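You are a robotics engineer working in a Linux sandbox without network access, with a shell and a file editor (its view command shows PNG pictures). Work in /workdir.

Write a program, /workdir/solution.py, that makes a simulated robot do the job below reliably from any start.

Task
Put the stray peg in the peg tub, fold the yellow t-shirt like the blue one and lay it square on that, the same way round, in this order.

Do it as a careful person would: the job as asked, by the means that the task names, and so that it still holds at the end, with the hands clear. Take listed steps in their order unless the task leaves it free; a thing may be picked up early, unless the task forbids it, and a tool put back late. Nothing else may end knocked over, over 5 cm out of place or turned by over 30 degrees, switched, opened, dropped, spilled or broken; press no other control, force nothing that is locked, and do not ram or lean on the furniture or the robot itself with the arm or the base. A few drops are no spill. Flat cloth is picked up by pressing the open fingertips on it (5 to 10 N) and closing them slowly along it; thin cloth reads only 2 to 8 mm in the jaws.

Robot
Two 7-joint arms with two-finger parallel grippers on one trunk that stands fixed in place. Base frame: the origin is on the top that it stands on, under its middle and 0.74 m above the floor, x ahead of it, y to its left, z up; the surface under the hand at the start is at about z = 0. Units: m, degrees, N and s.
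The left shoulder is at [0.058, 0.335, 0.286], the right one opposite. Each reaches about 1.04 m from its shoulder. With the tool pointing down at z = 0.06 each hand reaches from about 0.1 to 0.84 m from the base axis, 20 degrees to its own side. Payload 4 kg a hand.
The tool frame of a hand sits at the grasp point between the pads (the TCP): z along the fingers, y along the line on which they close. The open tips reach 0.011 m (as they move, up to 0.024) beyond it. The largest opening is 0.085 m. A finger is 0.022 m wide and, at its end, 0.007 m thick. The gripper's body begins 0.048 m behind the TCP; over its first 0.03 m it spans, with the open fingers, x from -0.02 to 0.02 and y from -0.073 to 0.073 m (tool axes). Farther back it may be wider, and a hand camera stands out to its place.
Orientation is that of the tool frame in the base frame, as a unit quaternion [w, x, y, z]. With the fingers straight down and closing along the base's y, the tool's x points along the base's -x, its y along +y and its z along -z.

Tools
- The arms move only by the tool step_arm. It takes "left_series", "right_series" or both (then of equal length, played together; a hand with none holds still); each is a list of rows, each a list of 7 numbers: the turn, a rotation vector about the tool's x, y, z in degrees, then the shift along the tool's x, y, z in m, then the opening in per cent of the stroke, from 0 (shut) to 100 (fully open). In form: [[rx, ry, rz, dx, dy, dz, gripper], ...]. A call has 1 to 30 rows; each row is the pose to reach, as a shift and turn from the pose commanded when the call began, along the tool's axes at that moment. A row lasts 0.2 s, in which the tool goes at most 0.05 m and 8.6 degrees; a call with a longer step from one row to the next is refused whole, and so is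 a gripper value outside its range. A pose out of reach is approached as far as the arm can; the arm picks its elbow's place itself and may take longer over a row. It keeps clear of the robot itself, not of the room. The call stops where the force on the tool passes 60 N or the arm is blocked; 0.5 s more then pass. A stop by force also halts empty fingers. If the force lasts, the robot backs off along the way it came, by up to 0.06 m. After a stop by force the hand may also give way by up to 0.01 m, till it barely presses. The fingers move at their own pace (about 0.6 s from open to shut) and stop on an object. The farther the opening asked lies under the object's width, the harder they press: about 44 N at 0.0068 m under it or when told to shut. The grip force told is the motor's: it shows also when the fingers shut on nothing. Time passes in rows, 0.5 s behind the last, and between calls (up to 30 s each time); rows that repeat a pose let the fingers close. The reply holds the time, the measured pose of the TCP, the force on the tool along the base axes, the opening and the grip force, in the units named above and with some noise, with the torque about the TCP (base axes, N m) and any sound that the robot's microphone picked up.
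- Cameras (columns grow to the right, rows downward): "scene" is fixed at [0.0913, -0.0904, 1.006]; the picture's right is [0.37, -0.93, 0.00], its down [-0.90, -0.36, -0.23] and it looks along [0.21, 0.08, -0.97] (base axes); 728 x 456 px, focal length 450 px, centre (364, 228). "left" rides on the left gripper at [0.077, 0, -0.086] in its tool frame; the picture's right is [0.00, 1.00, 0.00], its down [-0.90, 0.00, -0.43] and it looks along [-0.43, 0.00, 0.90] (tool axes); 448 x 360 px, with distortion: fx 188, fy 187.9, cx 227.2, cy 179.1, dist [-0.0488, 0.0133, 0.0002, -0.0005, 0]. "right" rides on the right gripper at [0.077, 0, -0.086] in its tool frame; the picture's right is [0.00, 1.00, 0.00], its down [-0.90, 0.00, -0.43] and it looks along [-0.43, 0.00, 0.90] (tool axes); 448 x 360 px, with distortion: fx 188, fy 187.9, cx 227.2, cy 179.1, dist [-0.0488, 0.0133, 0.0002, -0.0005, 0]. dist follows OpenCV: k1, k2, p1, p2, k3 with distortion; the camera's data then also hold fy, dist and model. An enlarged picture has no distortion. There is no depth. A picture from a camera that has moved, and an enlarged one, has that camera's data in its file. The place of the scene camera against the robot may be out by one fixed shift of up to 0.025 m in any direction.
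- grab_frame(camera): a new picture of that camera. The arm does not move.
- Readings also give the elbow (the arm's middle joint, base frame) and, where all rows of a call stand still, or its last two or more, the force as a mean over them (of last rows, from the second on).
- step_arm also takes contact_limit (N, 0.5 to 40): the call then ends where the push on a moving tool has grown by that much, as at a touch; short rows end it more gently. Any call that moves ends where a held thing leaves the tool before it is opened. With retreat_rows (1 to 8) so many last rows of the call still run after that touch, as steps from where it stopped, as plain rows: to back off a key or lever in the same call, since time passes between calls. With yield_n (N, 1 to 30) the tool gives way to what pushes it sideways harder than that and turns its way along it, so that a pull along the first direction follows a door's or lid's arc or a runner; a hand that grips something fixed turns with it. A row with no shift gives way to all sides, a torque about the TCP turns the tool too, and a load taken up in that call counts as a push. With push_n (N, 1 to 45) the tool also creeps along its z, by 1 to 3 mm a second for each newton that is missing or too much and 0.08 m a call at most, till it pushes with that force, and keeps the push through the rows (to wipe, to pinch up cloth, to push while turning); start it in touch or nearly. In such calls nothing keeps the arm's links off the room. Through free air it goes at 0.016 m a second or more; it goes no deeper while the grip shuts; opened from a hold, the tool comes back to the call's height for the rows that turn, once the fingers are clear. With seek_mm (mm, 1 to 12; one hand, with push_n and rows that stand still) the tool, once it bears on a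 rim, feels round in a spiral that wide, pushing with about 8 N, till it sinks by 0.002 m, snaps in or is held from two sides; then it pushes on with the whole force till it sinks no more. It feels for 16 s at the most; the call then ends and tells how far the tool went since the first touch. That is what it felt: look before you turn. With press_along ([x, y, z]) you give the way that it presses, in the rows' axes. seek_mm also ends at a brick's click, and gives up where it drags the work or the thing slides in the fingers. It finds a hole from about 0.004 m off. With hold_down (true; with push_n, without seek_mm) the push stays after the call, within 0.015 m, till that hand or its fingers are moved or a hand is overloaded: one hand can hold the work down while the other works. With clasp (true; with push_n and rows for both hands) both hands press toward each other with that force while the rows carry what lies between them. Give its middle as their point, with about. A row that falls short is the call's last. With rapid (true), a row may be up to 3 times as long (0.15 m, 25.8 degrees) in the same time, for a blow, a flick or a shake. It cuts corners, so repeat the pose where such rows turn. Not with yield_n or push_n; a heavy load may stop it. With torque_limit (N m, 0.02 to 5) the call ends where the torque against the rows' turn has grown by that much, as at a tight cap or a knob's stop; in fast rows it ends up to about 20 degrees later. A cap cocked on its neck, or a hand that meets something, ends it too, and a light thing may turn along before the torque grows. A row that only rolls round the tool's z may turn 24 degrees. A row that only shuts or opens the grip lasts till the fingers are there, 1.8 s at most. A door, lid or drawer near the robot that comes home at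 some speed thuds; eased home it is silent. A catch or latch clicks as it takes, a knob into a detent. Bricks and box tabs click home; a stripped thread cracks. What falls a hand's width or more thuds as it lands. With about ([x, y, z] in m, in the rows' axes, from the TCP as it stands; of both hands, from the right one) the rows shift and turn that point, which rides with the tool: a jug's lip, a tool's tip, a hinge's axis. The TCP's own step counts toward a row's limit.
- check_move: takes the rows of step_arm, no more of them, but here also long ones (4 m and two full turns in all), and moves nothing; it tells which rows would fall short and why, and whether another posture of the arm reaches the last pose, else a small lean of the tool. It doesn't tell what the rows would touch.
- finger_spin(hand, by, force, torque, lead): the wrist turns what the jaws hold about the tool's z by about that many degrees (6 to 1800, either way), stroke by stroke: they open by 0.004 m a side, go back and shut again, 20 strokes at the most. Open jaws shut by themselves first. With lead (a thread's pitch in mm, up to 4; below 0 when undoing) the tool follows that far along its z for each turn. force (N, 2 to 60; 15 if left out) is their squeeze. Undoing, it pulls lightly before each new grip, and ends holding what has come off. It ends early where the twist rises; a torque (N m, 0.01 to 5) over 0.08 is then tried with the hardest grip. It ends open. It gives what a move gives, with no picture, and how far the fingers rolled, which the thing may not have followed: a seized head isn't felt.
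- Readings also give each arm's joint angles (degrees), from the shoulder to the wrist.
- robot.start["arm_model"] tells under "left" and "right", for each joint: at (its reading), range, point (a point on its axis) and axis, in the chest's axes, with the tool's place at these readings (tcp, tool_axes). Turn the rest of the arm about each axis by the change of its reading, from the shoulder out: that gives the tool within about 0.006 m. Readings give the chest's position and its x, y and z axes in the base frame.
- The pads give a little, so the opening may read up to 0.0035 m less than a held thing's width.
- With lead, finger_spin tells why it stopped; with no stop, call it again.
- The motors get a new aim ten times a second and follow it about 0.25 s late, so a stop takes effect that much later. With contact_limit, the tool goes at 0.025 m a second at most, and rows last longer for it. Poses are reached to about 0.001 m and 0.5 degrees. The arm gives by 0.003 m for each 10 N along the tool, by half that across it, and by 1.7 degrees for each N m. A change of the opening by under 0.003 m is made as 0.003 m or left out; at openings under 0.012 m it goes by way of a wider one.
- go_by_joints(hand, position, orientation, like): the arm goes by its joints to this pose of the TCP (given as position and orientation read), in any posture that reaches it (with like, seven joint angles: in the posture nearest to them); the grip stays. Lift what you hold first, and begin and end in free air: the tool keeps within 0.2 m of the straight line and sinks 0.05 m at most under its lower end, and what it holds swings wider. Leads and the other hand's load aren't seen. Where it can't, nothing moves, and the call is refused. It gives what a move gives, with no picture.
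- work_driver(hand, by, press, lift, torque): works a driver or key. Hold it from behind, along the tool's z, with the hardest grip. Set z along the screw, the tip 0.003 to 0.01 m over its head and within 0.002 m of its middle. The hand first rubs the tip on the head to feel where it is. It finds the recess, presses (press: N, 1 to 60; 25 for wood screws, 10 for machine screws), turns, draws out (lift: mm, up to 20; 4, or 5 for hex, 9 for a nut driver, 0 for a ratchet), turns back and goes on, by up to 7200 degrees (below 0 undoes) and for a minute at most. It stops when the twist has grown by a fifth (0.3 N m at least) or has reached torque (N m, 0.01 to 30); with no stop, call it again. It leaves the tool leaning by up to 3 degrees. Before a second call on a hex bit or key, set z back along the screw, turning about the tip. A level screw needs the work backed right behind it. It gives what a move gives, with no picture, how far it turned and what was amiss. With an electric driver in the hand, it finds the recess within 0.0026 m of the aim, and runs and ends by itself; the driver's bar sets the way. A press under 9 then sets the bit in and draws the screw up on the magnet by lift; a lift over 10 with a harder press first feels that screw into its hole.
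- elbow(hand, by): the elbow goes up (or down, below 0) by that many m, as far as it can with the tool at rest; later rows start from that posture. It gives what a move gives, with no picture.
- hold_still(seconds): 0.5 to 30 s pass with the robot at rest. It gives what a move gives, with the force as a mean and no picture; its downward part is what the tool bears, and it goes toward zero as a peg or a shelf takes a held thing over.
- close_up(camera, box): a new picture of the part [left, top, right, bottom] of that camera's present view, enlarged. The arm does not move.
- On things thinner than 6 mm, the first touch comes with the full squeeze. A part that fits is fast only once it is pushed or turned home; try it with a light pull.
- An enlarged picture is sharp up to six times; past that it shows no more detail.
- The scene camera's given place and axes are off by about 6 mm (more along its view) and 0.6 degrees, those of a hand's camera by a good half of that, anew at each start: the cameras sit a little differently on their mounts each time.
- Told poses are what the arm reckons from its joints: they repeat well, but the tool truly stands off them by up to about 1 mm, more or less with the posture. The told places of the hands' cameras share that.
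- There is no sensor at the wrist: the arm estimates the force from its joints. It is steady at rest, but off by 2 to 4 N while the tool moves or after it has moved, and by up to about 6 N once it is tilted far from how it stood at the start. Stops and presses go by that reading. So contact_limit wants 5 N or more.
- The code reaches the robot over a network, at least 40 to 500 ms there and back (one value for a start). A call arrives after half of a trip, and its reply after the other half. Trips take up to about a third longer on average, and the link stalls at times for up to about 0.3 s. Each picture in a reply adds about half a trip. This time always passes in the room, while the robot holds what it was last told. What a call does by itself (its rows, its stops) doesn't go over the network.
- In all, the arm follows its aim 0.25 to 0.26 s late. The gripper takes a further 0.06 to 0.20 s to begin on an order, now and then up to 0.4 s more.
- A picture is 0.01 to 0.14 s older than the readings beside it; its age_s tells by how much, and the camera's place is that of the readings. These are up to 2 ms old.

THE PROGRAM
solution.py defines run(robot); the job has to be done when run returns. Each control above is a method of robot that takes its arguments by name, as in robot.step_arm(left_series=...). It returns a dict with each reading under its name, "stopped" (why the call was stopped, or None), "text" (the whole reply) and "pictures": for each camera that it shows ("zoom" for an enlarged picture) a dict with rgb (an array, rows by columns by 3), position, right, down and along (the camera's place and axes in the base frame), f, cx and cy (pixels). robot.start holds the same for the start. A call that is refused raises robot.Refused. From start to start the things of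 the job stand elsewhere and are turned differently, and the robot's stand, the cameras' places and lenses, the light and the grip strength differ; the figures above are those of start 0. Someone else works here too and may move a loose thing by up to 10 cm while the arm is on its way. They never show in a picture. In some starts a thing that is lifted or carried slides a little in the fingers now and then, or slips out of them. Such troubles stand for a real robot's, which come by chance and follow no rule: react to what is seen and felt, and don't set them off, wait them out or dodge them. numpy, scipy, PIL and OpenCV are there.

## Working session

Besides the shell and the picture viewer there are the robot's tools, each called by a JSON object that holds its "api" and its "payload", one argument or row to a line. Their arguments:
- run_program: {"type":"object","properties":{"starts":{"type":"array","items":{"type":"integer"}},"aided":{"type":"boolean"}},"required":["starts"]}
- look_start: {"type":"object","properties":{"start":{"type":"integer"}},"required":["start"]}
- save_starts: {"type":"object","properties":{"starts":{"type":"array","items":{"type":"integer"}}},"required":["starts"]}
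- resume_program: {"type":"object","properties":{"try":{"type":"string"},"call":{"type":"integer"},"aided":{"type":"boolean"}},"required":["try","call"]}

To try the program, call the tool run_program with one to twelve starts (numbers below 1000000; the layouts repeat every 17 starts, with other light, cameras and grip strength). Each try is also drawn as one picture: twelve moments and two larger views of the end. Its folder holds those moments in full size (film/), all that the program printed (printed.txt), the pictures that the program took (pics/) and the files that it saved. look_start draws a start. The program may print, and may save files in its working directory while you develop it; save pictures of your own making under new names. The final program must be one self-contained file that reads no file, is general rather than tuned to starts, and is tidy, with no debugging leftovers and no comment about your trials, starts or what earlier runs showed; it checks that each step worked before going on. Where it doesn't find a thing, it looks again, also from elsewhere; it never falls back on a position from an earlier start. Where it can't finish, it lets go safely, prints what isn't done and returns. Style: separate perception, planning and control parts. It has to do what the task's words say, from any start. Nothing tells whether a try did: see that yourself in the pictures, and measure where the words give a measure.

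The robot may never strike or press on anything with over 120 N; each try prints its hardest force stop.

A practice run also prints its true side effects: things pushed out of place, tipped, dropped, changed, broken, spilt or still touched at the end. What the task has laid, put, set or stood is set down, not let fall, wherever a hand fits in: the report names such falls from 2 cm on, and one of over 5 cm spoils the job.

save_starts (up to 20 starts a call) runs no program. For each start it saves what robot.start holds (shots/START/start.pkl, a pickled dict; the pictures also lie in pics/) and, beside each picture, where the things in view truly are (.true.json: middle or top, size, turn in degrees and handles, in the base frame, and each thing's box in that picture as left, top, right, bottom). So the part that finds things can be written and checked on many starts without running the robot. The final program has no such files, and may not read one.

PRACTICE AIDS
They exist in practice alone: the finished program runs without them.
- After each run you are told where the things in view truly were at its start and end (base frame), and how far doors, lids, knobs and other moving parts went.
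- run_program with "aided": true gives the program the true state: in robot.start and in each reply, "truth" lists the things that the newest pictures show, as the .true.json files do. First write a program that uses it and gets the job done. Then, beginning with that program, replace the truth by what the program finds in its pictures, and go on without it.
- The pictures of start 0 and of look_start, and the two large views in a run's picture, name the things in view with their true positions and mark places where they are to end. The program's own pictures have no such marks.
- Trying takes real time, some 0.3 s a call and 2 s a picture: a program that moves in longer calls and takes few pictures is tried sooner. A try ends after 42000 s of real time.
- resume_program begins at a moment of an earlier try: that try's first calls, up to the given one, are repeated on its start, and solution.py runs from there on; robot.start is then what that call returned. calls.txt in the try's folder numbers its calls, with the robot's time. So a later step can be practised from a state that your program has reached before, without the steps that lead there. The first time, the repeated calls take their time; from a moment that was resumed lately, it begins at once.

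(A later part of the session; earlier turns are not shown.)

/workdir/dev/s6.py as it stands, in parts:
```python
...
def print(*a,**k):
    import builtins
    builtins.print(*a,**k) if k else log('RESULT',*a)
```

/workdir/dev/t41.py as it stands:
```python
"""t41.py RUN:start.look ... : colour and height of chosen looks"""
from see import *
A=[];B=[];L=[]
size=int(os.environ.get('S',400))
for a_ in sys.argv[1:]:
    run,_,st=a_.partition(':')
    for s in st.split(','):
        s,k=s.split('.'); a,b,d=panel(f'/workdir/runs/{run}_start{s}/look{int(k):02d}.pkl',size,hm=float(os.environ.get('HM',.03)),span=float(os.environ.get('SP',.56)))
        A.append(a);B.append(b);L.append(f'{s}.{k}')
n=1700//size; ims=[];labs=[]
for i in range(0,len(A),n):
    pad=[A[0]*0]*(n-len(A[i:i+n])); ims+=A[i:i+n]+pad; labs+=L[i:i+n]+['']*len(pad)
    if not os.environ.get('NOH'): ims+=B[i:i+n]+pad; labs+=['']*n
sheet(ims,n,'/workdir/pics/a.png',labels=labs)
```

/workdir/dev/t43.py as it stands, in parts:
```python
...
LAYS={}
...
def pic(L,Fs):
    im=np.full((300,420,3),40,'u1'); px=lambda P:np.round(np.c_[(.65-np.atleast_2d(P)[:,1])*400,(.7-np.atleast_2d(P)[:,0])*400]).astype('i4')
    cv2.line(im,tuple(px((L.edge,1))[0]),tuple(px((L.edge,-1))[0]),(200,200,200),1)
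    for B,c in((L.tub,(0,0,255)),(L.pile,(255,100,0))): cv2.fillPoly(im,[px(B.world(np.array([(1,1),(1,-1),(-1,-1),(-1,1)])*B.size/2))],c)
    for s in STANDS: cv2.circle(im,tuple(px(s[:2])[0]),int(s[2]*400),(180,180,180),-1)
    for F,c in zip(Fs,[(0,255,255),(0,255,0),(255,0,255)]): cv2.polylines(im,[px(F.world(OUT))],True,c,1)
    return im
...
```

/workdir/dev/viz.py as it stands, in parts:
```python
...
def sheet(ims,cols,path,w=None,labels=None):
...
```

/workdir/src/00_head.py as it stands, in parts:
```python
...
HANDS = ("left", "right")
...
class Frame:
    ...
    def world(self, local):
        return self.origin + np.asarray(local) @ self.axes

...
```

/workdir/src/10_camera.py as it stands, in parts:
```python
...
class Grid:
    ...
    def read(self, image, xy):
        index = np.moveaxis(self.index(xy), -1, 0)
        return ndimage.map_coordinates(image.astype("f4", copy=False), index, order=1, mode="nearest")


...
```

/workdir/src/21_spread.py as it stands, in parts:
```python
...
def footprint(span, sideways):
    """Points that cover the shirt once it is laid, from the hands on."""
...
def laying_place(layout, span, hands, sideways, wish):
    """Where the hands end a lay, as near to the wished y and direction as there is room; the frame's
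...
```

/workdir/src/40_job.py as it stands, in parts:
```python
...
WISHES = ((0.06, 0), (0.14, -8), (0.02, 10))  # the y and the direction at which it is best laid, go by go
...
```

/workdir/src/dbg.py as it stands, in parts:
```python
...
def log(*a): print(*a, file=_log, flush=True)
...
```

View /workdir/runs/044_start96/film.png

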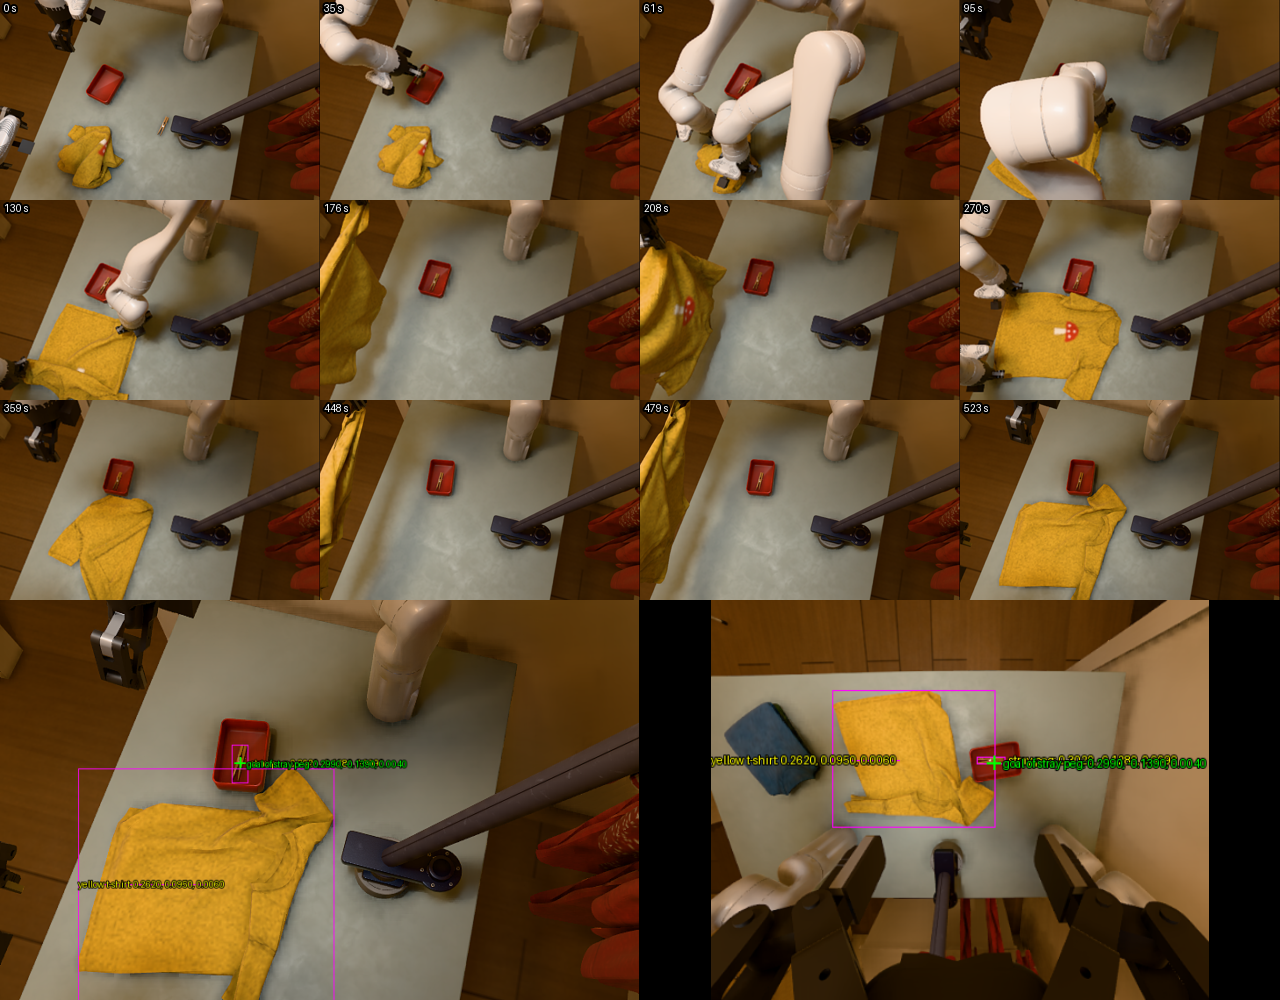

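```bash
cd /workdir/dev; S=280 NOH=1 SP=0.62 python3 t41.py 044:96.3,96.4,96.5,96.6,96.7,96.8,96.10,96.11,96.12,96.13,96.14; cat t43.py layouts.py | head -80
```

```text
"""hem lay in all 17 layouts"""
from env import *
VERB[0]=False
LAYS={}
for D in sorted(glob.glob('/workdir/runs/0[234]*_start*')):
    fs=sorted(glob.glob(D+'/look01.pkl'))
    if fs and D[-11:-8] in('026','027','028','029','043'):
        try: LAYS[int(D.split('start')[1])%17]=load(fs[0])['layout']
        except Exception as e: pass
for L in LAYS.values():
    L.pile.size=vec(.229,.189)
half=np.array([(-.41,0),(-.41,.1525),(-.185,.156),(-.172,.19),(-.1,.228),(-.04,.135),(0,.052),(-.008,0)]); OUT=np.vstack([half,half[::-1]*(1,-1)])
def synth(F,edge,clip=(1,-1)):
    g=Grid.over(F.world(OUT).min(0)-.03,F.world(OUT).max(0)+.03,.00125); m=np.zeros(g.shape,'u1')
    o=OUT.copy(); o[:,1]=np.clip(o[:,1],clip[1],clip[0])
    cv2.fillPoly(m,[np.round(g.index(F.world(o))[:,::-1]).astype('i4')],1); m=(m>0)&(g.cells[...,0]<edge+.012)
    return Sighting(Relief(g,m,np.full(g.shape,.005,'f4'),np.zeros(g.shape+(3,))+(200,150,20)),edge)
def costs(L,F):
    a=side_folds(L,synth(F,L.edge),F,1,.094); b=side_folds(L,synth(F,L.edge,(.096,-1)),F,-1,.094)
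    c=cross_folds(L,Strip.of(synth(F,L.edge,(.096,-.096)).relief,F),.22)
    return [round(m[0].cost,1) if m else None for m in (a,b,c)]
def pic(L,Fs):
    im=np.full((300,420,3),40,'u1'); px=lambda P:np.round(np.c_[(.65-np.atleast_2d(P)[:,1])*400,(.7-np.atleast_2d(P)[:,0])*400]).astype('i4')
    cv2.line(im,tuple(px((L.edge,1))[0]),tuple(px((L.edge,-1))[0]),(200,200,200),1)
    for B,c in((L.tub,(0,0,255)),(L.pile,(255,100,0))): cv2.fillPoly(im,[px(B.world(np.array([(1,1),(1,-1),(-1,-1),(-1,1)])*B.size/2))],c)
    for s in STANDS: cv2.circle(im,tuple(px(s[:2])[0]),int(s[2]*400),(180,180,180),-1)
    for F,c in zip(Fs,[(0,255,255),(0,255,0),(255,0,255)]): cv2.polylines(im,[px(F.world(OUT))],True,c,1)
    return im
if __name__=='__main__':
    ims=[];labs=[]
    for k in sorted(LAYS):
        L=LAYS[k]; Fs=[]
        for w in WISHES:
            P=laying_place(L,HEM_WIDTH,HANDS,False,w); Fs.append(Frame(P.world((.40,0)),P.angle))
            top=Fs[-1].world([(-.02,.095),(-.02,-.095)])[:,0].max()-L.edge
            print(k,'edge %.2f'%L.edge,P.origin.round(2),round(P.angle),'over %.0f'%(top*1000),costs(L,Fs[-1]) if 'c' in sys.argv and w==WISHES[0] else '',end=' | ')
        print(); ims.append(pic(L,Fs)); labs.append(str(k))
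    sheet(ims+[ims[0]*0]*3,4,'/workdir/pics/a.png',labels=labs+['']*3)
import json,numpy as np
X=[.59,.58,.58,.52,.59,.62,.66,.48,.64,.57,.62,.53,.65,.64,.54,.62,.59]
extra={4:([0.275,0.555],75),13:([0.335,0.415],80),15:([0.365,0.26],115)}
LAY=[]
for i in range(17):
    th={}
    for c in ['scene','left','right']:
        for t in json.load(open(f'/workdir/shots/{i}/pics/000_{c}.true.json'))['things']:
            if 'centre' in t: th.setdefault(t['name'],t)
    pile=(th['folded blue t-shirt']['centre'][:2],th['folded blue t-shirt']['yaw']) if 'folded blue t-shirt' in th else extra[i]
    LAY.append(dict(X=X[i],pile=pile,tub=(th['peg tub']['centre'][:2],th['peg tub']['yaw'])))
def sdbox(P,c,yaw,sx,sy):
    a=np.radians(yaw); d=P-np.array(c); u=np.abs(d@[np.cos(a),np.sin(a)])-sx/2; v=np.abs(d@[-np.sin(a),np.cos(a)])-sy/2
    return np.hypot(np.maximum(u,0),np.maximum(v,0))+np.minimum(np.maximum(u,v),0)
if __name__=='__main__':
    half=[(-.21,0),(-.21,.15),(0.04,.15),(0.02,.18),(.11,.225),(.21,.05)]
    def dense(pl): return np.concatenate([np.linspace(a,b,6) for a,b in zip(pl,pl[1:])])
    H=dense(half); S=np.vstack([H,H*[1,-1]]); sleeve=np.abs(S[:,1])>0.155
    C=np.stack(np.meshgrid(np.arange(.2,.5,.01),np.arange(-.25,.35,.01)),-1).reshape(-1,1,2)
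    ths=list(range(0,360,20)); print('   ',*[f'{t:4d}' for t in ths])
    for i,L in enumerate(LAY):
        o=[]
        for t in ths:
            a=np.radians(t); P=C+S@np.array([[np.cos(a),np.sin(a)],[-np.sin(a),np.cos(a)]])
            d=np.minimum.reduce([sdbox(P,*L['pile'],.2,.235),sdbox(P,*L['tub'],.13,.09),L['X']-P[...,0]+0.02+0.03*sleeve,sdbox(P,(0.02,0),0,.14,.1),np.linalg.norm(P-[.06,.33],axis=-1)-.06,np.linalg.norm(P-[.06,-.33],axis=-1)-.06])
            o.append(d.min(1).max())
        print(f'{i:3d}',*[f'{x*1000:4.0f}' for x in o])
```

View /workdir/pics/a.png

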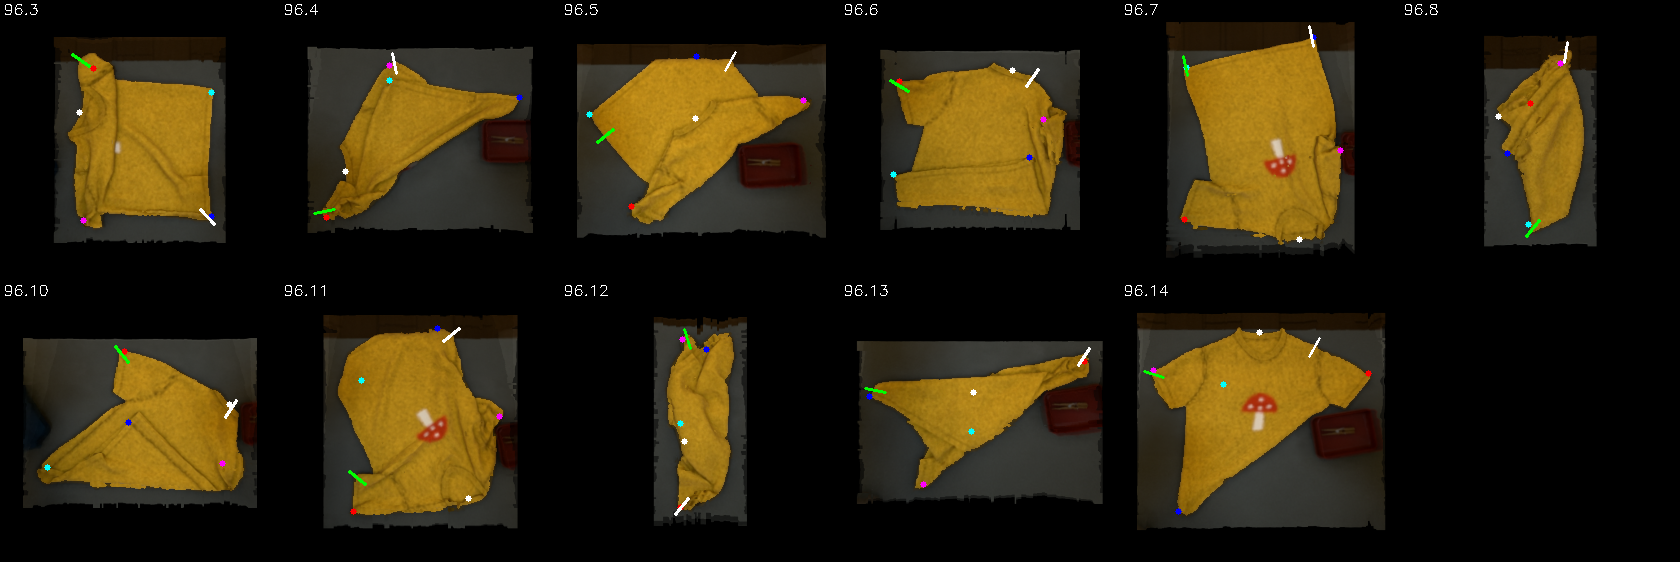

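```bash
cd /workdir/dev; for d in ../runs/*_start{11,28,45,62,79}; do [ -f $d/log.txt ] && echo $d $(grep -E '^lay ' $d/log.txt | sed -E "s/\['left', 'right'\] //" | tr '\n' ';'); done; cat > t49.py <<'E'
from t43 import *
ims=[];labs=[]
span=float(sys.argv[1])
for k in sorted(LAYS):
    L=LAYS[k]; im=pic(L,[]); px=lambda P:np.round(np.c_[(.65-np.atleast_2d(P)[:,1])*400,(.7-np.atleast_2d(P)[:,0])*400]).astype('i4')
    P=laying_place(L,span,HANDS,False,WISHES[0])
    s=getattr(P,'span',span)
    h=np.array([(0,s/2),(.07,span/2-.03),(.08,.155),(.3,.155)]); o=np.vstack([h,h[::-1]*(1,-1)])
    cv2.polylines(im,[px(P.world(o))],True,(0,255,255),1)
    for q in px(P.world(footprint(span,False))): cv2.circle(im,tuple(q),1,(0,255,0),-1)
    ims.append(im); labs.append('%d %s %d %.2f'%(k,P.origin.round(2),P.angle,s))
sheet(ims+[ims[0]*0]*3,4,'/workdir/pics/a.png',labels=labs+['']*3)
E
python3 t49.py 0.5
```

```text
../runs/019_start11
../runs/020_start11
../runs/022_start11
../runs/023_start11
../runs/024_start11 lay 0.198 Frame(origin=array([ 0.09, -0.02]), angle=-5.0);lay 0.419 Frame(origin=array([ 0.16, -0.02]), angle=0.0);
../runs/025_start28 lay 0.208 Frame(origin=array([0.19, 0.13]), angle=10.0);lay 0.448 Frame(origin=array([0.18, 0.16]), angle=0.0);lay 0.511 Frame(origin=array([0.32, 0.05]), angle=35.0);
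../runs/027_start45 lay corners 0.198 [0.18 0.13] 10;lay corners 0.457 [0.17 0.16] -5;lay corners 0.484 [0.14 0.17] -5;lay hem 0.299 [0.2 0.16] 0;lay sleeves 0.409 [0.17 0.18] -5;lay corners 0.328 [0.2 0.16] 0;lay hem 0.292 [0.2 0.16] 0;lay sleeves 0.474 [0.16 0.17] -5;lay turn 0.305 [0.33 0.02] 90;lay hem 0.299 [0.2 0.16] 0;
../runs/029_start62 lay corners 0.405 [0.17 0.18] -5;lay corners 0.466 [0.32 0.07] 35;lay corners 0.489 [0.31 0.04] 35;lay corners 0.508 [0.3 0.02] 35;lay corners 0.216 [0.18 0.09] 10;lay corners 0.494 [0.29 0.02] 35;lay corners 0.496 [0.29 0.02] 35;lay corners 0.364 [0.17 0.14] -10;lay hem 0.296 [0.17 0.15] -10;
../runs/043_start79 lay corners ['right'] 0.0 [0.19 0.15] 5;lay corners 0.379 [0.2 0.15] 0;lay corners ['right'] 0.0 [0.19 0.15] 5;lay corners 0.382 [0.2 0.15] 0;lay corners 0.287 [0.2 0.16] 0;lay sleeves 0.439 [0.17 0.17] -5;lay corners ['left'] 0.0 [0.19 0.15] 5;lay corners 0.393 [0.2 0.15] 0;lay corners 0.351 [0.18 0.17] -5;lay corners 0.401 [0.16 0.18] -5;lay corners 0.316 [0.2 0.16] 0;
```

View /workdir/pics/a.png

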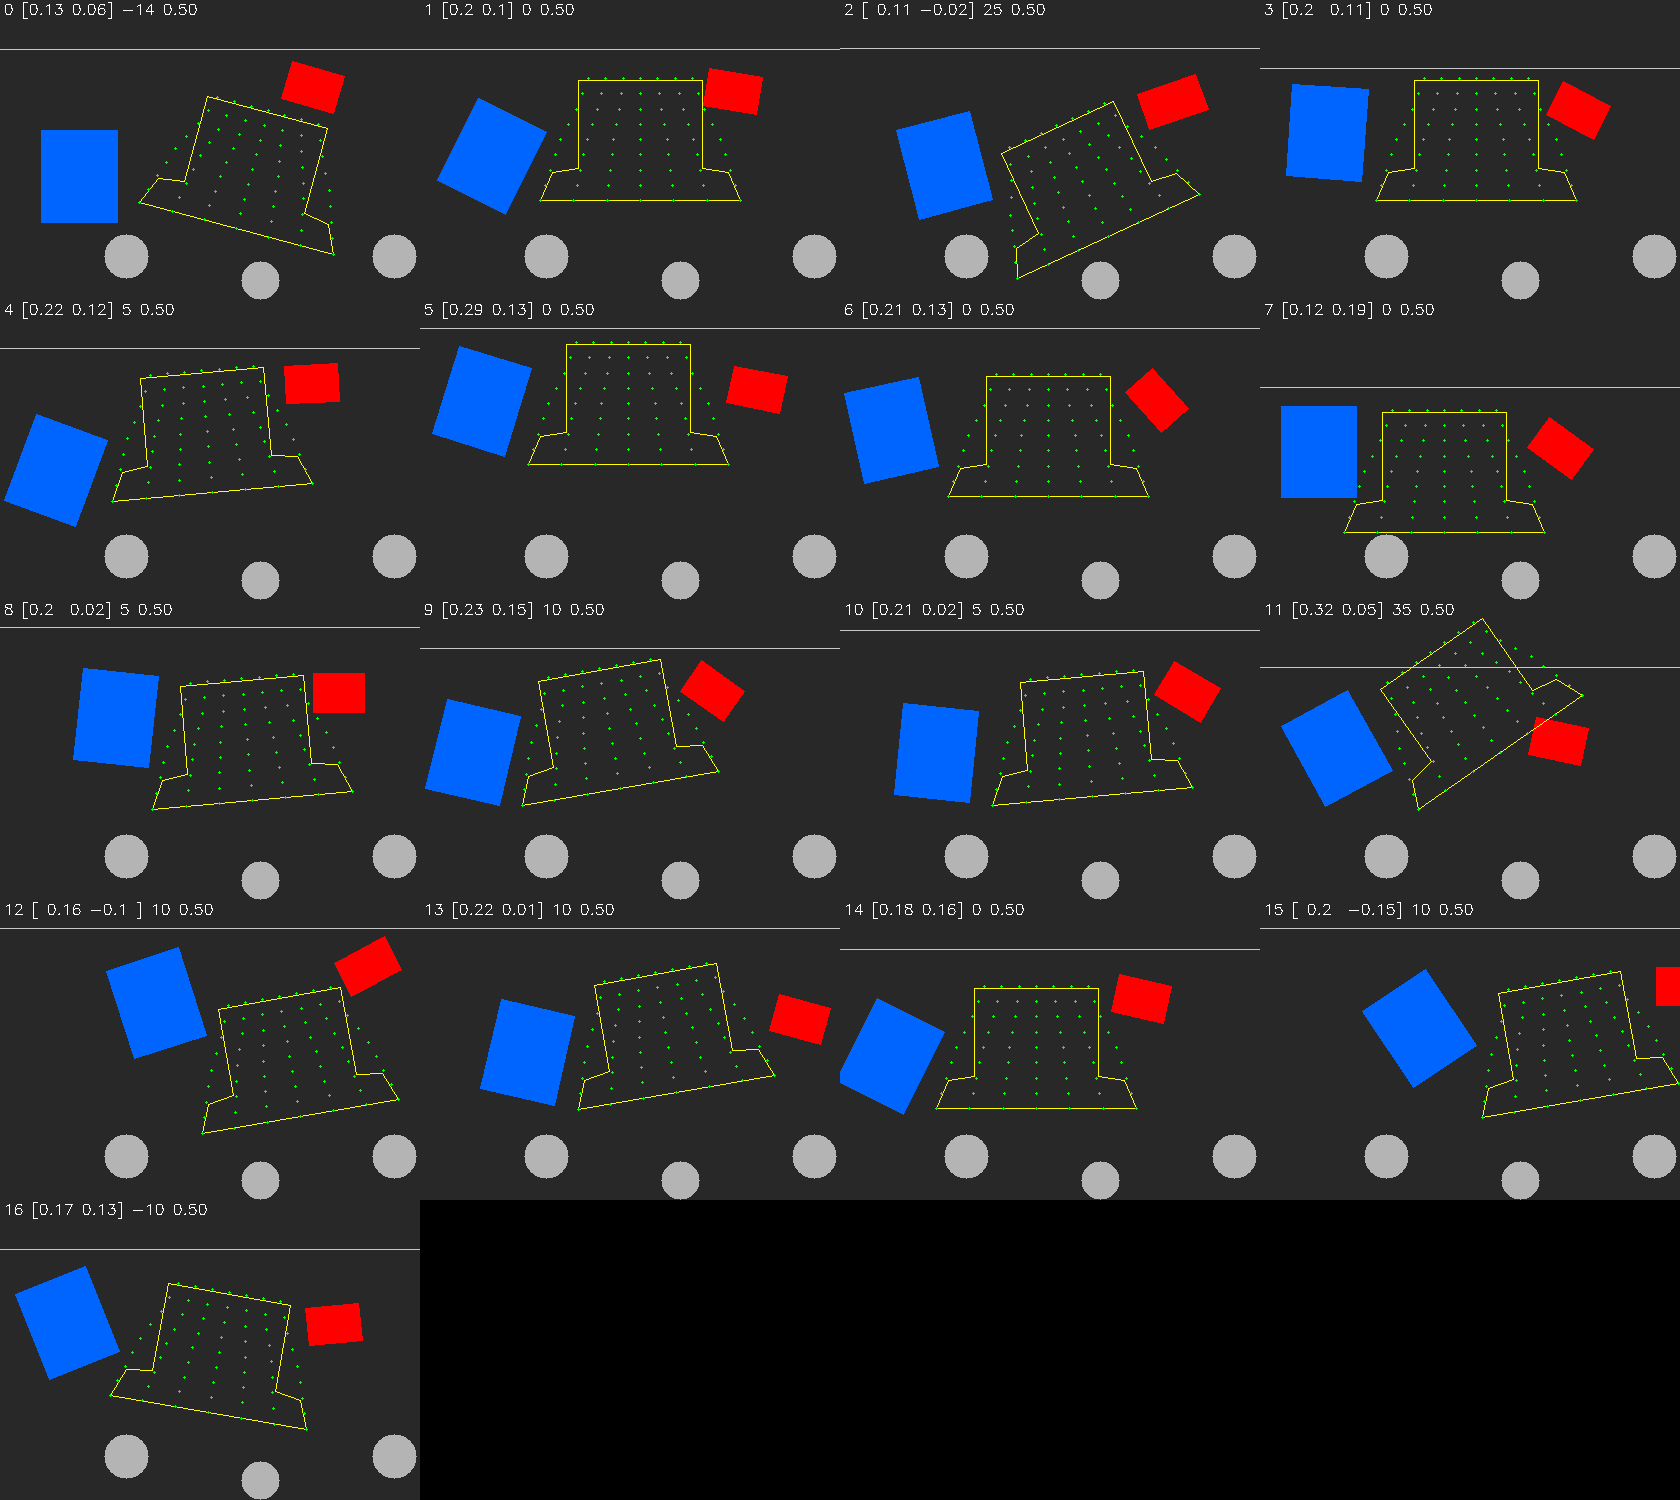

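```bash
cd /workdir/dev; cat > t50.py <<'E'
import re,glob,sys
for f in sorted(sum((glob.glob(f'/workdir/runs/{r}_*/log.txt') for r in sys.argv[1:]),[])):
    L=open(f).read().split('\n'); look=0
    for i,l in enumerate(L):
        if l.startswith('LOOK'): look=int(l.split()[1])
        if l.startswith('PLAN'): plan=l
        if l.startswith('MISSED'):
            for h in ('left','right'):
                if h in l:
                    g=lambda s:re.search(r'\| %s (\[.*?\]) (s\S+) l(\[.*?\]) d(\[.*?\]) g(\S+) F(\[.*?\])'%h[0],s)
                    a=g(L[i-1]); b=g(L[i+1]); held=next((x for x in L[i+1:i+6] if x.startswith('HELD')),'')[:34]
                    print(f[-19:-8],look,plan.split()[1],h,*(a.groups() if a else ()),'->',b and b.group(5),b and b.group(6),held)
E
python3 t50.py 044
```

```text
044_start83 1 corners left [ 0.314 -0.038  0.032] s87 [0. 0.] [ 3. -2.  6.] 0.0 [-1.3, -0.5, 9.8] -> 6.3 [-2.3, 1.9, 10.9] HELD span 0.322 [3.8, 3.8] {'left'
044_start84 5 hem left [0.496 0.261 0.026] s-93 [0. 0.] [0. 1. 1.] 1.6 [-0.3, -0.1, 0.4] -> 5.3 [0.2, 0.2, 1.6] HELD span 0.329 [3.7, 3.2] {'left'
044_start84 5 hem right [ 0.479 -0.037  0.026] s87 [0. 0.] [ 0. -0.  1.] 1.6 [-1.9, -0.7, 2.3] -> 3.2 [-2.5, 0.4, 2.8] HELD span 0.329 [3.7, 3.2] {'left'
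044_start85 2 corners left [0.584 0.002 0.026] s-77 [0. 0.] [ 0. -0.  1.] 0.0 [-0.5, 1.0, 3.5] -> 4.0 [2.2, 1.0, 2.3] HELD span 0.408 [3.5, 3.5] {'left'
044_start87 2 corners left [0.166 0.268 0.028] s-165 [-30.   8.] [-2.  4.  2.] 0.0 [-0.6, 2.6, 6.5] -> 0.0 [0.4, 3.9, 8.0] 
044_start88 7 move right [ 0.188 -0.006  0.028] s-75 [-18.  18.] [-1. -2.  2.] 0.3 [-1.0, -2.3, 5.2] -> 1.9 [-3.1, -2.9, 9.0] 
044_start89 10 hem left [0.138 0.234 0.028] s109 [-32.  12.] [-1.  2.  2.] 1.6 [-1.1, 1.1, 9.7] -> 0.0 [-0.9, 0.7, 6.6] 
044_start92 1 corners left [0.26  0.222 0.028] s-74 [-4. 14.] [-1.  1.  3.] 1.3 [-2.8, -1.6, 10.2] -> 4.5 [-2.7, -2.0, 9.6] HELD span 0.375 [2.0, 2.7] {'left'
044_start92 5 move right [0.054 0.195 0.028] s25 [12.  6.] [0. 2. 2.] 1.5 [-1.1, 1.2, 3.7] -> 3.5 [0.5, 1.4, 4.9] 
044_start92 11 corners right [0.166 0.008 0.033] s-49 [ 4. -4.] [-1.  1.  8.] 1.5 [-4.1, -3.1, 21.8] -> 4.7 [-4.7, -4.1, 21.7] HELD span 0.187 [4.7, 4.0] {'left'
044_start92 12 corners left [0.204 0.182 0.026] s-46 [-10.  10.] [ 0. -0.  1.] 0.0 [0.2, 1.1, 3.8] -> 1.5 [1.6, 0.6, 6.0] HELD span 0.477 [1.5, 2.7] {'left'
044_start92 15 hem right [0.488 0.099 0.026] s136 [0. 0.] [-0. -2.  0.] 0.0 [2.5, 1.3, 1.1] -> 0.5 [2.1, -0.3, 1.2] 
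044_start94 4 hem left [0.445 0.302 0.026] s-93 [0. 0.] [1. 1. 1.] 1.7 [-0.1, 0.9, 2.2] -> 5.1 [0.0, -1.2, 2.8] HELD span 0.329 [4.8, 4.4] {'left'
044_start94 4 hem right [0.427 0.014 0.027] s87 [  0. -10.] [0. 0. 1.] 1.7 [1.3, 1.6, 4.2] -> 4.4 [1.7, 0.0, 3.5] HELD span 0.329 [4.8, 4.4] {'left'
044_start94 6 hem left [0.465 0.299 0.027] s-88 [0. 0.] [1. 1. 1.] 1.7 [0.5, -0.5, 2.1] -> 4.4 [0.6, -0.4, 3.0] HELD span 0.332 [4.4, 2.7] {'left'
044_start94 8 hem right [0.521 0.032 0.026] s106 [0. 0.] [ 0. -3.  0.] 1.7 [2.1, 1.9, -0.2] -> 3.1 [0.5, 1.0, 0.4] HELD span 0.334 [2.0, 3.1] {'left'
044_start96 1 corners left [0.253 0.204 0.029] s83 [ 2. 18.] [-3.  0.  3.] 0.9 [-3.9, -0.7, 9.7] -> 5.7 [-5.2, -1.8, 13.8] HELD span 0.254 [3.3, 3.9] {'left'
044_start96 4 corners left [0.165 0.263 0.028] s12 [-32.   6.] [-1.  2.  2.] 0.0 [-2.0, -0.7, 7.7] -> 2.1 [-1.4, 1.2, 9.6] HELD span 0.511 [2.1, 2.7] {'left'
044_start96 5 corners right [ 0.515 -0.046  0.026] s59 [0. 0.] [ 0. -3.  1.] 0.9 [1.4, -0.2, 2.5] -> 5.1 [1.1, -1.9, 2.8] HELD span 0.336 [3.3, 2.7] {'left'
044_start96 7 hem right [ 0.537 -0.016  0.026] s104 [0. 0.] [-1. -3.  1.] 0.0 [1.5, -0.6, 1.5] -> 1.2 [1.1, 0.7, 4.7] HELD span 0.280 [2.4, 0.3] {'left'
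044_start96 8 corners right [0.541 0.069 0.026] s80 [0. 0.] [-0. -0.  0.] 0.0 [1.3, 0.7, -0.9] -> 0.0 [4.5, 0.0, 6.1] 
044_start97 4 turn right [ 0.085 -0.099  0.028] s69 [-22.  -2.] [-1.  1.  2.] 1.7 [-1.6, 2.8, 8.9] -> 0.0 [-2.1, 2.7, 5.3] 
044_start97 5 turn right [ 0.074 -0.09   0.026] s64 [-30.   4.] [1. 1. 0.] 0.0 [-1.3, 2.6, 2.8] -> 0.0 [-1.3, 2.7, 3.0] 
044_start97 7 turn left [0.412 0.073 0.026] s-84 [0. 0.] [-0.  2.  0.] 1.7 [2.2, -1.3, 1.6] -> 2.7 [1.6, -0.4, -0.8] HELD span 0.334 [2.7, 2.1] {'left'
```

```bash
cd /workdir/dev; cat > t51.py <<'E'
import re,glob,sys,collections
rows=[]
for f in sorted(glob.glob('/workdir/runs/0[234]*/log.txt')):
    if f.split('/')[3][:3]<'026': continue
    L=open(f).read().split('\n')
    idx=[i for i,l in enumerate(L) if l.startswith(('PLAN','LOOK'))]+[len(L)]
    for a,b in zip(idx,idx[1:]):
        if not L[a].startswith('PLAN'): continue
        seg=L[a:b]; kind=L[a].split()[1]
        for h in 'lr':
            R=[(float(m.group(1).split()[-1]),float(m.group(2)),i) for i,l in enumerate(seg) for m in [re.search(r'\| %s \[(.*?)\] s\S+ l\[.*?\] d\[.*?\] g(\S+) F'%h,l)] if m]
            k=next((j for j,r in enumerate(R) if r[1]<12),None)
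            if k is None: continue
            if any(l.startswith('MISSED') and {'l':'left','r':'right'}[h] in l for l in seg): k+=1
            if k+1>=len(R) or R[k+1][1]>12: continue
            later=[r[1] for r in R[k+1:] if r[1]<12]
            slip=any('held thing left' in l and {'l':'(left','r':'(right'}[h] in l for l in seg) or min(later)<.7
            rows.append((kind,R[k][1],slip,f.split('/')[3],later))
for kind in ('corners','sleeves','hem','turn','move'):
    o=[]
    for lo,hi in ((.7,1.45),(1.45,1.8),(1.8,2.3),(2.3,3),(3,4),(4,12)):
        r=[x for x in rows if x[0]==kind and lo<=x[1]<hi]; o.append('%.1f: %d/%d'%(lo,sum(x[2] for x in r),len(r)))
    print(kind,*o,sep='   ')
for r in rows:
    if r[2] or r[1]<1.8: print(r)
E
python3 t51.py
```

```text
corners   0.7: 2/4   1.4: 4/25   1.8: 6/52   2.3: 1/215   3.0: 1/132   4.0: 2/92
sleeves   0.7: 0/0   1.4: 0/2   1.8: 0/7   2.3: 0/39   3.0: 0/33   4.0: 0/13
hem   0.7: 1/1   1.4: 2/9   1.8: 1/31   2.3: 2/133   3.0: 2/48   4.0: 0/16
turn   0.7: 0/0   1.4: 0/3   1.8: 0/3   2.3: 0/15   3.0: 1/5   4.0: 0/0
move   0.7: 0/1   1.4: 1/2   1.8: 0/10   2.3: 0/61   3.0: 0/75   4.0: 0/115
('corners', 1.6, False, '026_start25', [1.6, 1.6, 1.6])
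('corners', 1.6, False, '026_start25', [1.6, 1.6, 1.6])
('corners', 1.7, False, '026_start26', [1.7, 1.7, 1.7])
('turn', 1.7, False, '026_start26', [1.7, 2.0, 1.7])
('sleeves', 1.7, False, '026_start26', [1.7, 1.7, 1.7])
('turn', 1.7, False, '026_start26', [1.7, 1.7, 1.7])
('corners', 1.5, False, '026_start29', [1.5, 1.5, 1.5])
('corners', 1.5, True, '027_start35', [0.4])
('corners', 1.7, False, '027_start37', [0.8, 0.8, 0.8])
('corners', 1.7, False, '027_start37', [1.7, 1.7, 1.7])
('corners', 1.6, True, '027_start42', [0.0])
('corners', 1.6, False, '027_start42', [1.6, 1.6])
('hem', 1.6, False, '027_start42', [1.6, 1.6, 1.6])
('corners', 1.5, False, '027_start45', [1.5, 1.5, 1.5])
('sleeves', 1.5, False, '027_start45', [1.5, 2.1, 1.5])
('corners', 1.6, False, '028_start47', [1.6, 1.6, 1.6])
('corners', 1.5, False, '028_start48', [1.5, 1.5, 1.5])
('move', 1.5, False, '028_start48', [1.5])
('corners', 1.7, False, '028_start49', [1.7, 1.7, 1.7])
('corners', 1.7, False, '028_start49', [1.7, 1.7, 1.7])
('corners', 1.5, True, '028_start50', [0.3])
('corners', 1.5, False, '028_start50', [1.5, 1.2])
('move', 1.4, False, '028_start51', [1.4])
('corners', 1.7, True, '028_start52', [0.0])
('corners', 1.6, False, '028_start54', [1.6, 1.6])
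('corners', 1.6, False, '028_start54', [0.7])
('corners', 2.0, True, '028_start57', [2.0, 2.6, 0.0])
('corners', 7.3, True, '029_start58', [6.7, 0.0])
('corners', 1.6, False, '029_start59', [1.6, 2.0, 1.6])
('hem', 1.5, False, '029_start60', [1.5, 1.5, 1.5])
('corners', 1.4, False, '029_start61', [1.1, 1.1, 1.1])
('corners', 2.2, True, '029_start61', [1.4, 0.0])
('corners', 1.6, False, '029_start62', [1.6, 1.6, 1.6])
('corners', 1.5, False, '029_start64', [1.5, 1.5, 1.5])
('corners', 1.6, False, '029_start65', [1.2, 1.6, 1.6])
('hem', 1.6, False, '029_start65', [1.6, 1.6, 1.6])
('corners', 0.8, True, '029_start69', [0.0])
('hem', 3.6, True, '043_start71', [3.2, 0.0])
('hem', 1.6, True, '043_start71', [0.8, 0.0])
('corners', 1.6, False, '043_start71', [1.6, 1.6, 1.6])
('corners', 0.8, True, '043_start72', [0.0])
('hem', 2.9, True, '043_start72', [2.4, 0.0])
('corners', 0.8, False, '043_start73', [0.8, 0.8, 0.8])
('hem', 1.6, False, '043_start73', [1.6, 1.6, 1.6])
('hem', 2.8, True, '043_start74', [2.8, 0.0])
('hem', 1.7, True, '043_start74', [0.0])
('hem', 1.7, False, '043_start74', [1.7, 1.7])
('hem', 1.7, False, '043_start74', [1.7, 1.7, 1.7])
('corners', 2.0, True, '043_start77', [1.3, 0.4])
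('move', 1.5, True, '043_start77', [0.4])
('hem', 3.2, True, '043_start78', [2.8, 0.0])
('corners', 6.1, True, '043_start79', [0.0])
('corners', 3.6, True, '043_start79', [3.6, 0.0])
('turn', 3.2, True, '043_start79', [2.9, 0.0])
('corners', 2.0, True, '043_start80', [0.0])
('turn', 1.6, False, '043_start80', [1.6, 1.6, 1.6, 1.6])
('hem', 1.6, False, '043_start81', [1.6, 1.6, 1.6])
('corners', 2.4, True, '044_start85', [2.0, 0.9, 0.9])
('corners', 1.5, False, '044_start92', [1.5, 1.5, 1.5])
('hem', 1.2, True, '044_start96', [0.3])
('corners', 2.1, True, '044_start96', [2.1, 0.3])
('corners', 2.1, True, '044_start97', [1.7, 0.0])
('hem', 2.1, True, '044_start97', [0.4])
```

```bash
cd /workdir/dev; S=280 SP=0.56 python3 t41.py 044:92.5,92.6,92.7,92.8,92.9,92.15,97.3,97.4,97.5,97.6,97.7,97.8; sed -n '/LOOK 5/,/LOOK 9/p' ../runs/044_start92/log.txt | cut -c1-230 | grep -v straighten
```

```text
LOOK 5 area 0.139 open 0.95 floor [-0.0059  0.0038 -0.0012]
  flat? mis 4.7 ang 25 [1.  1.  0.9 1. ] down  [0.0044 0.0051 0.0056]
  [169.9 1169s] | l [0.38 0.45 0.48] s0 l[0. 0.] d[-0.  0. -0.] g85.3 F[0.2, 0.0, -0.5] e0.34 | r [0.28  0.151 0.42 ] s0 l[2. 0.] d[-0.  1. -0.] g85.3 F[-0.3, -0.1, -0.4] e-0.14
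PILE Box(origin=array([0.31523201, 0.51020887]), angle=np.float64(-2.7263107299804688), size=array([0.22721147, 0.18717673]), top=np.float64(0.04291816725375348))
PLAN move {'left': ([0.298, 0.367], 55, [-12.0, -18.0]), 'right': ([0.044, 0.213], 25, [12.0, 6.0])} [] 0 0.85
  [182.7 1188s] | l [0.312 0.386 0.08 ] s55 l[-12. -18.] d[1. 0. 1.] g45.2 F[-0.3, 1.0, -1.0] e0.39 | r [0.032 0.208 0.083] s25 l[12.  6.] d[1. 1. 1.] g45.2 F[0.0, 2.2, -0.8] e-0.04
  [185.1 1206s] | l [0.318 0.355 0.028] s55 l[-12. -18.] d[1. 0. 3.] g4.7 F[-1.1, 2.5, 9.1] e0.39 | r [0.054 0.195 0.028] s25 l[12.  6.] d[0. 2. 2.] g1.5 F[-1.1, 1.2, 3.7] e-0.03
MISSED ['right']
  [189.3 1255s] | r [0.061 0.182 0.028] s25 l[12.  6.] d[2. 1. 2.] g3.5 F[0.5, 1.4, 4.9] e-0.03
  [192.8 1308s] | l [0.383 0.216 0.041] s55 l[0. 0.] d[ 1. -1.  0.] g4.7 F[-0.1, 0.4, 1.3] e0.21 | r [0.103 0.091 0.039] s25 l[0. 0.] d[1. 0. 0.] g3.5 F[0.9, 1.1, 1.0] e-0.08
  [195.1 1329s] | l [0.39  0.2   0.105] s55 l[0. 0.] d[ 0. -0. -0.] g20.8 F[1.0, 0.3, -0.6] e0.21 | r [0.109 0.074 0.102] s25 l[0. 0.] d[-1. -0.  0.] g20.8 F[0.8, 1.4, 0.0] e-0.13
  [196.1 1332s] | l [0.39  0.201 0.17 ] s55 l[0. 0.] d[-0.  0.  0.] g20.8 F[0.2, -0.2, -0.4] e0.24 | r [0.199 0.074 0.17 ] s25 l[0. 0.] d[-1.  0.  0.] g20.8 F[-1.0, 1.6, 0.2] e-0.18
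  [199.0 1334s] | l [0.32  0.306 0.459] s0 l[-4.  0.] d[-0.  0. -1.] g85.3 F[0.4, 0.6, -1.5] e0.37 | r [0.28  0.006 0.499] s0 l[0. 6.] d[-0.  0. -1.] g85.3 F[0.1, 3.3, -0.1] e-0.28
  [201.7 1336s] | l [0.321 0.306 0.46 ] s0 l[-4.  0.] d[ 1. -0.  0.] g85.3 F[0.4, 0.5, -0.8] e0.34
  [203.6 1337s] | r [0.28  0.006 0.5  ] s0 l[0. 6.] d[-0.  0. -0.] g85.3 F[1.5, 1.2, 0.4] e-0.27
LOOK 6 area 0.100 open 0.69 floor [-0.0043  0.002  -0.0016]
HALF wider -17 shift 8.0 -0.6 [ 0.059 -0.152]
PLAN move {'left': ([0.159, -0.075], 25, [-2.0, -1.0]), 'right': ([0.462, -0.013], 25, [-1.0, -1.0])} [] 0 0.19
  [220.5 1361s] | l [ 0.161 -0.075  0.083] s25 l[-2. -1.] d[ 0. -1. -0.] g45.2 F[-0.4, 0.4, -0.2] e0.13 | r [ 0.463 -0.012  0.085] s25 l[-1. -1.] d[0. 0. 2.] g45.2 F[0.0, 1.8, -0.4] e-0.16
  [223.7 1386s] | l [ 0.15  -0.055  0.027] s25 l[-2. -1.] d[ 1. -1.  1.] g2.7 F[0.9, -1.3, 3.4] e0.10 | r [0.453 0.008 0.026] s25 l[-1. -1.] d[0. 0. 1.] g3.2 F[2.8, 0.8, 2.4] e-0.13
  [226.4 1415s] | l [0.113 0.023 0.037] s25 l[-6.  6.] d[-0.  0. -0.] g2.7 F[0.2, -0.1, -0.2] e0.12 | r [0.367 0.19  0.043] s25 l[-6.  0.] d[-0.  0. -0.] g3.2 F[2.1, 1.9, 0.3] e-0.04
  [228.6 1435s] | l [0.106 0.04  0.1  ] s25 l[-6.  6.] d[0. 0. 0.] g20.8 F[-0.3, 0.5, -1.1] e0.18 | r [0.359 0.206 0.106] s25 l[-6.  0.] d[-1. -0. -1.] g21.3 F[2.5, 0.5, -0.3] e-0.05
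  [231.9 1440s] | l [0.162 0.04  0.142] s25 l[-6.  6.] d[0. 0. 0.] g20.8 F[-0.7, -0.9, -1.2] e0.16 | r [0.36  0.207 0.17 ] s25 l[-6. -0.] d[0. 0. 0.] g21.3 F[2.2, 1.5, -0.3] e-0.06 
    >> ['left hand out of reach, approached as far as the arm can: row 1 (row 1: the arm would meet the other arm; short by 0.047 m and 0.0 degrees)'] [[102.0, 24.1, 46.5, 119.5, -23.5, 54.5, -66.2], [57.2, 51.1, -1.9, 52.3, -3.6,
  in turn [-0.032, -0.026, 0.011]
  [234.5 1441s] | r [ 0.28  -0.034  0.5  ] s0 l[0. 6.] d[-0. -1. -0.] g85.3 F[-0.5, 2.2, 1.1] e-0.30
  [237.3 1443s] | l [0.3   0.267 0.48 ] s0 l[0. 0.] d[0. 0. 0.] g85.3 F[1.0, 0.7, -1.2] e0.49
  [240.8 1445s] | l [0.3   0.267 0.48 ] s0 l[0. 0.] d[ 0.  0. -0.] g85.3 F[-0.7, 0.0, 0.0] e0.38
  [241.8 1445s] | r [ 0.28  -0.034  0.5  ] s0 l[0. 6.] d[-0. -1. -0.] g85.3 F[-0.4, 2.4, 1.0] e-0.30
LOOK 7 area 0.070 open 0.5 floor [-0.0043  0.002  -0.0016]
STRIP [-0.439  0.001] 84/-87 86/-86 86/-87 87/-86 86/-85 84/-85 80/-86 72/-85 wid=0.6 sid=0.1 hem=0.2
PLAN move {'left': ([0.083, 0.085], -5, [-18.0, 0.0]), 'right': ([0.124, -0.017], -35, [-18.0, 12.0])} [] 0 2.57
  [251.7 1460s] | l [0.102 0.086 0.08 ] s-5 l[-18.   0.] d[ 0.  1. -0.] g45.2 F[0.2, -0.1, 0.4] e0.18 | r [ 0.142 -0.03   0.079] s-35 l[-18.  12.] d[-0. -0. -0.] g45.2 F[2.6, 2.0, 0.1] e-0.20
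  [254.7 1492s] | l [0.086 0.106 0.029] s-5 l[-18.   0.] d[ 1. -1.  4.] g4.5 F[1.1, -2.4, 14.1] e0.15 | r [0.136 0.002 0.028] s-35 l[-18.  12.] d[-0.  0.  3.] g2.5 F[1.5, 1.1, 8.6] e-0.15
  [259.4 1549s] | l [0.415 0.264 0.054] s-5 l[0. 0.] d[-0. -0. -1.] g4.5 F[0.6, -0.4, 0.2] e0.21 | r [0.462 0.159 0.055] s-35 l[0. 6.] d[ 0. -0. -0.] g2.5 F[1.3, 1.5, 0.5] e-0.05
  [261.6 1571s] | l [0.432 0.273 0.119] s-5 l[0. 0.] d[ 0.  1. -0.] g21.3 F[0.7, 1.1, -0.2] e0.22 | r [0.478 0.166 0.117] s-35 l[0. 6.] d[ 0. -1. -1.] g21.3 F[0.7, 2.6, -0.6] e-0.06
  [262.4 1576s] | l [0.432 0.272 0.17 ] s-5 l[0. 0.] d[ 0.  0. -0.] g21.3 F[-0.8, -0.2, -0.5] e0.24 | r [0.478 0.167 0.17 ] s-35 l[0. 6.] d[ 0. -0.  0.] g21.3 F[0.8, 1.1, -0.9] e-0.07
  [265.1 1578s] | l [0.38  0.335 0.48 ] s0 l[0. 0.] d[ 0. -0. -0.] g85.3 F[0.4, 0.0, -0.2] e0.32 | r [0.36  0.034 0.44 ] s0 l[0. 0.] d[ 0. -0. -0.] g84.8 F[2.0, 1.0, 0.7] e-0.19
  [267.8 1580s] | l [0.38  0.335 0.48 ] s0 l[0. 0.] d[ 0.  0. -1.] g85.3 F[-0.4, 0.2, -0.5] e0.33
LOOK 8 area 0.032 open 0.24 floor [-0.0043  0.002  -0.0016]
PACKET 10.2 [-0.212  0.014] 75/-83 91/-99 103/-87 102/-79 -6/-65 len=0.4 wid=0.5 sid=1.1 squ=0.6
  [270.3 1583s] | l [0.38 0.45 0.48] s0 l[0. 0.] d[-0.  0. -1.] g85.3 F[-0.1, 0.0, 0.2] e0.34 | r [0.28 0.15 0.42] s0 l[2. 0.] d[-0. -0. -0.] g84.8 F[0.7, 0.4, 1.0] e-0.12
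  [272.0 1584s] | l [0.38 0.45 0.48] s0 l[0. 0.] d[ 0.  0. -0.] g85.3 F[0.8, 0.1, 0.4] e0.35
PILE Box(origin=array([0.31472705, 0.51032794]), angle=np.float64(-2.6025543212890625), size=array([0.22775096, 0.18721875]), top=np.float64(0.04234651389189985))
PLAN move {'left': ([0.3, 0.186], 125, [-12.0, -6.0]), 'right': ([0.337, 0.074], 125, [-12.0, 18.0])} [] 0 2.77
  [278.8 1593s] | l [0.313 0.193 0.081] s125 l[-12.  -6.] d[-0.  0. -1.] g45.2 F[0.0, 1.0, 0.6] e0.19 | r [0.349 0.056 0.079] s125 l[-12.  18.] d[-1.  0. -0.] g44.7 F[1.5, 2.7, 0.2] e-0.33
  [282.0 1640s] | l [0.317 0.198 0.032] s125 l[-12.  -6.] d[-1. -1.  6.] g5.3 F[-2.4, -0.9, 16.8] e0.18 | r [0.355 0.088 0.028] s125 l[-12.  18.] d[0. 1. 2.] g6.0 F[1.6, 2.3, 4.7] e-0.28
  [288.6 1733s] | l [0.221 0.567 0.237] s87 l[-22.   1.] d[-0.  0. -0.] g5.3 F[-0.1, -0.1, -0.2] e0.33 | r [0.221 0.454 0.266] s87 l[-12.  30.] d[-1.  0. -1.] g5.5 F[1.4, 2.7, 0.1] e-0.02
  [291.2 1773s] | l [0.383 0.56  0.078] s87 l[-22.   1.] d[-0.  0.  0.] g5.3 F[-0.4, -0.8, 0.0] e0.35 | r [0.414 0.445 0.078] s87 l[ 0. 30.] d[0. 0. 1.] g5.5 F[-0.7, 2.5, 1.2] e-0.02
  [293.7 1794s] | l [0.413 0.558 0.142] s87 l[-22.   1.] d[-0. -0. -0.] g24.0 F[-0.4, 0.8, -1.1] e0.34 | r [0.443 0.444 0.142] s87 l[ 0. 30.] d[-1.  0. -0.] g24.5 F[1.8, 3.2, 1.1] e-0.00
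  [294.9 1795s] | l [0.413 0.558 0.17 ] s87 l[-22.   1.] d[-0.  0.  0.] g24.0 F[-0.1, 1.2, -0.7] e0.34 | r [0.443 0.443 0.171] s87 l[ 4. 34.] d[-0. -0.  1.] g24.5 F[2.7, 2.0, 1.4] e-0.04
  [298.4 1797s] | l [0.38 0.45 0.48] s0 l[0. 0.] d[ 0. -0. -0.] g85.3 F[0.2, 0.7, -0.2] e0.33 | r [0.28  0.149 0.42 ] s0 l[2. 0.] d[-0. -1. -1.] g85.3 F[1.2, 0.4, 0.3] e-0.13
  [300.3 1798s] | l [0.38 0.45 0.48] s0 l[0. 0.] d[ 0. -0. -0.] g85.3 F[0.3, 0.4, 0.3] e0.35
LOOK 9 area 0.036 open 0.26 floor [-0.0043  0.002  -0.0016]
```

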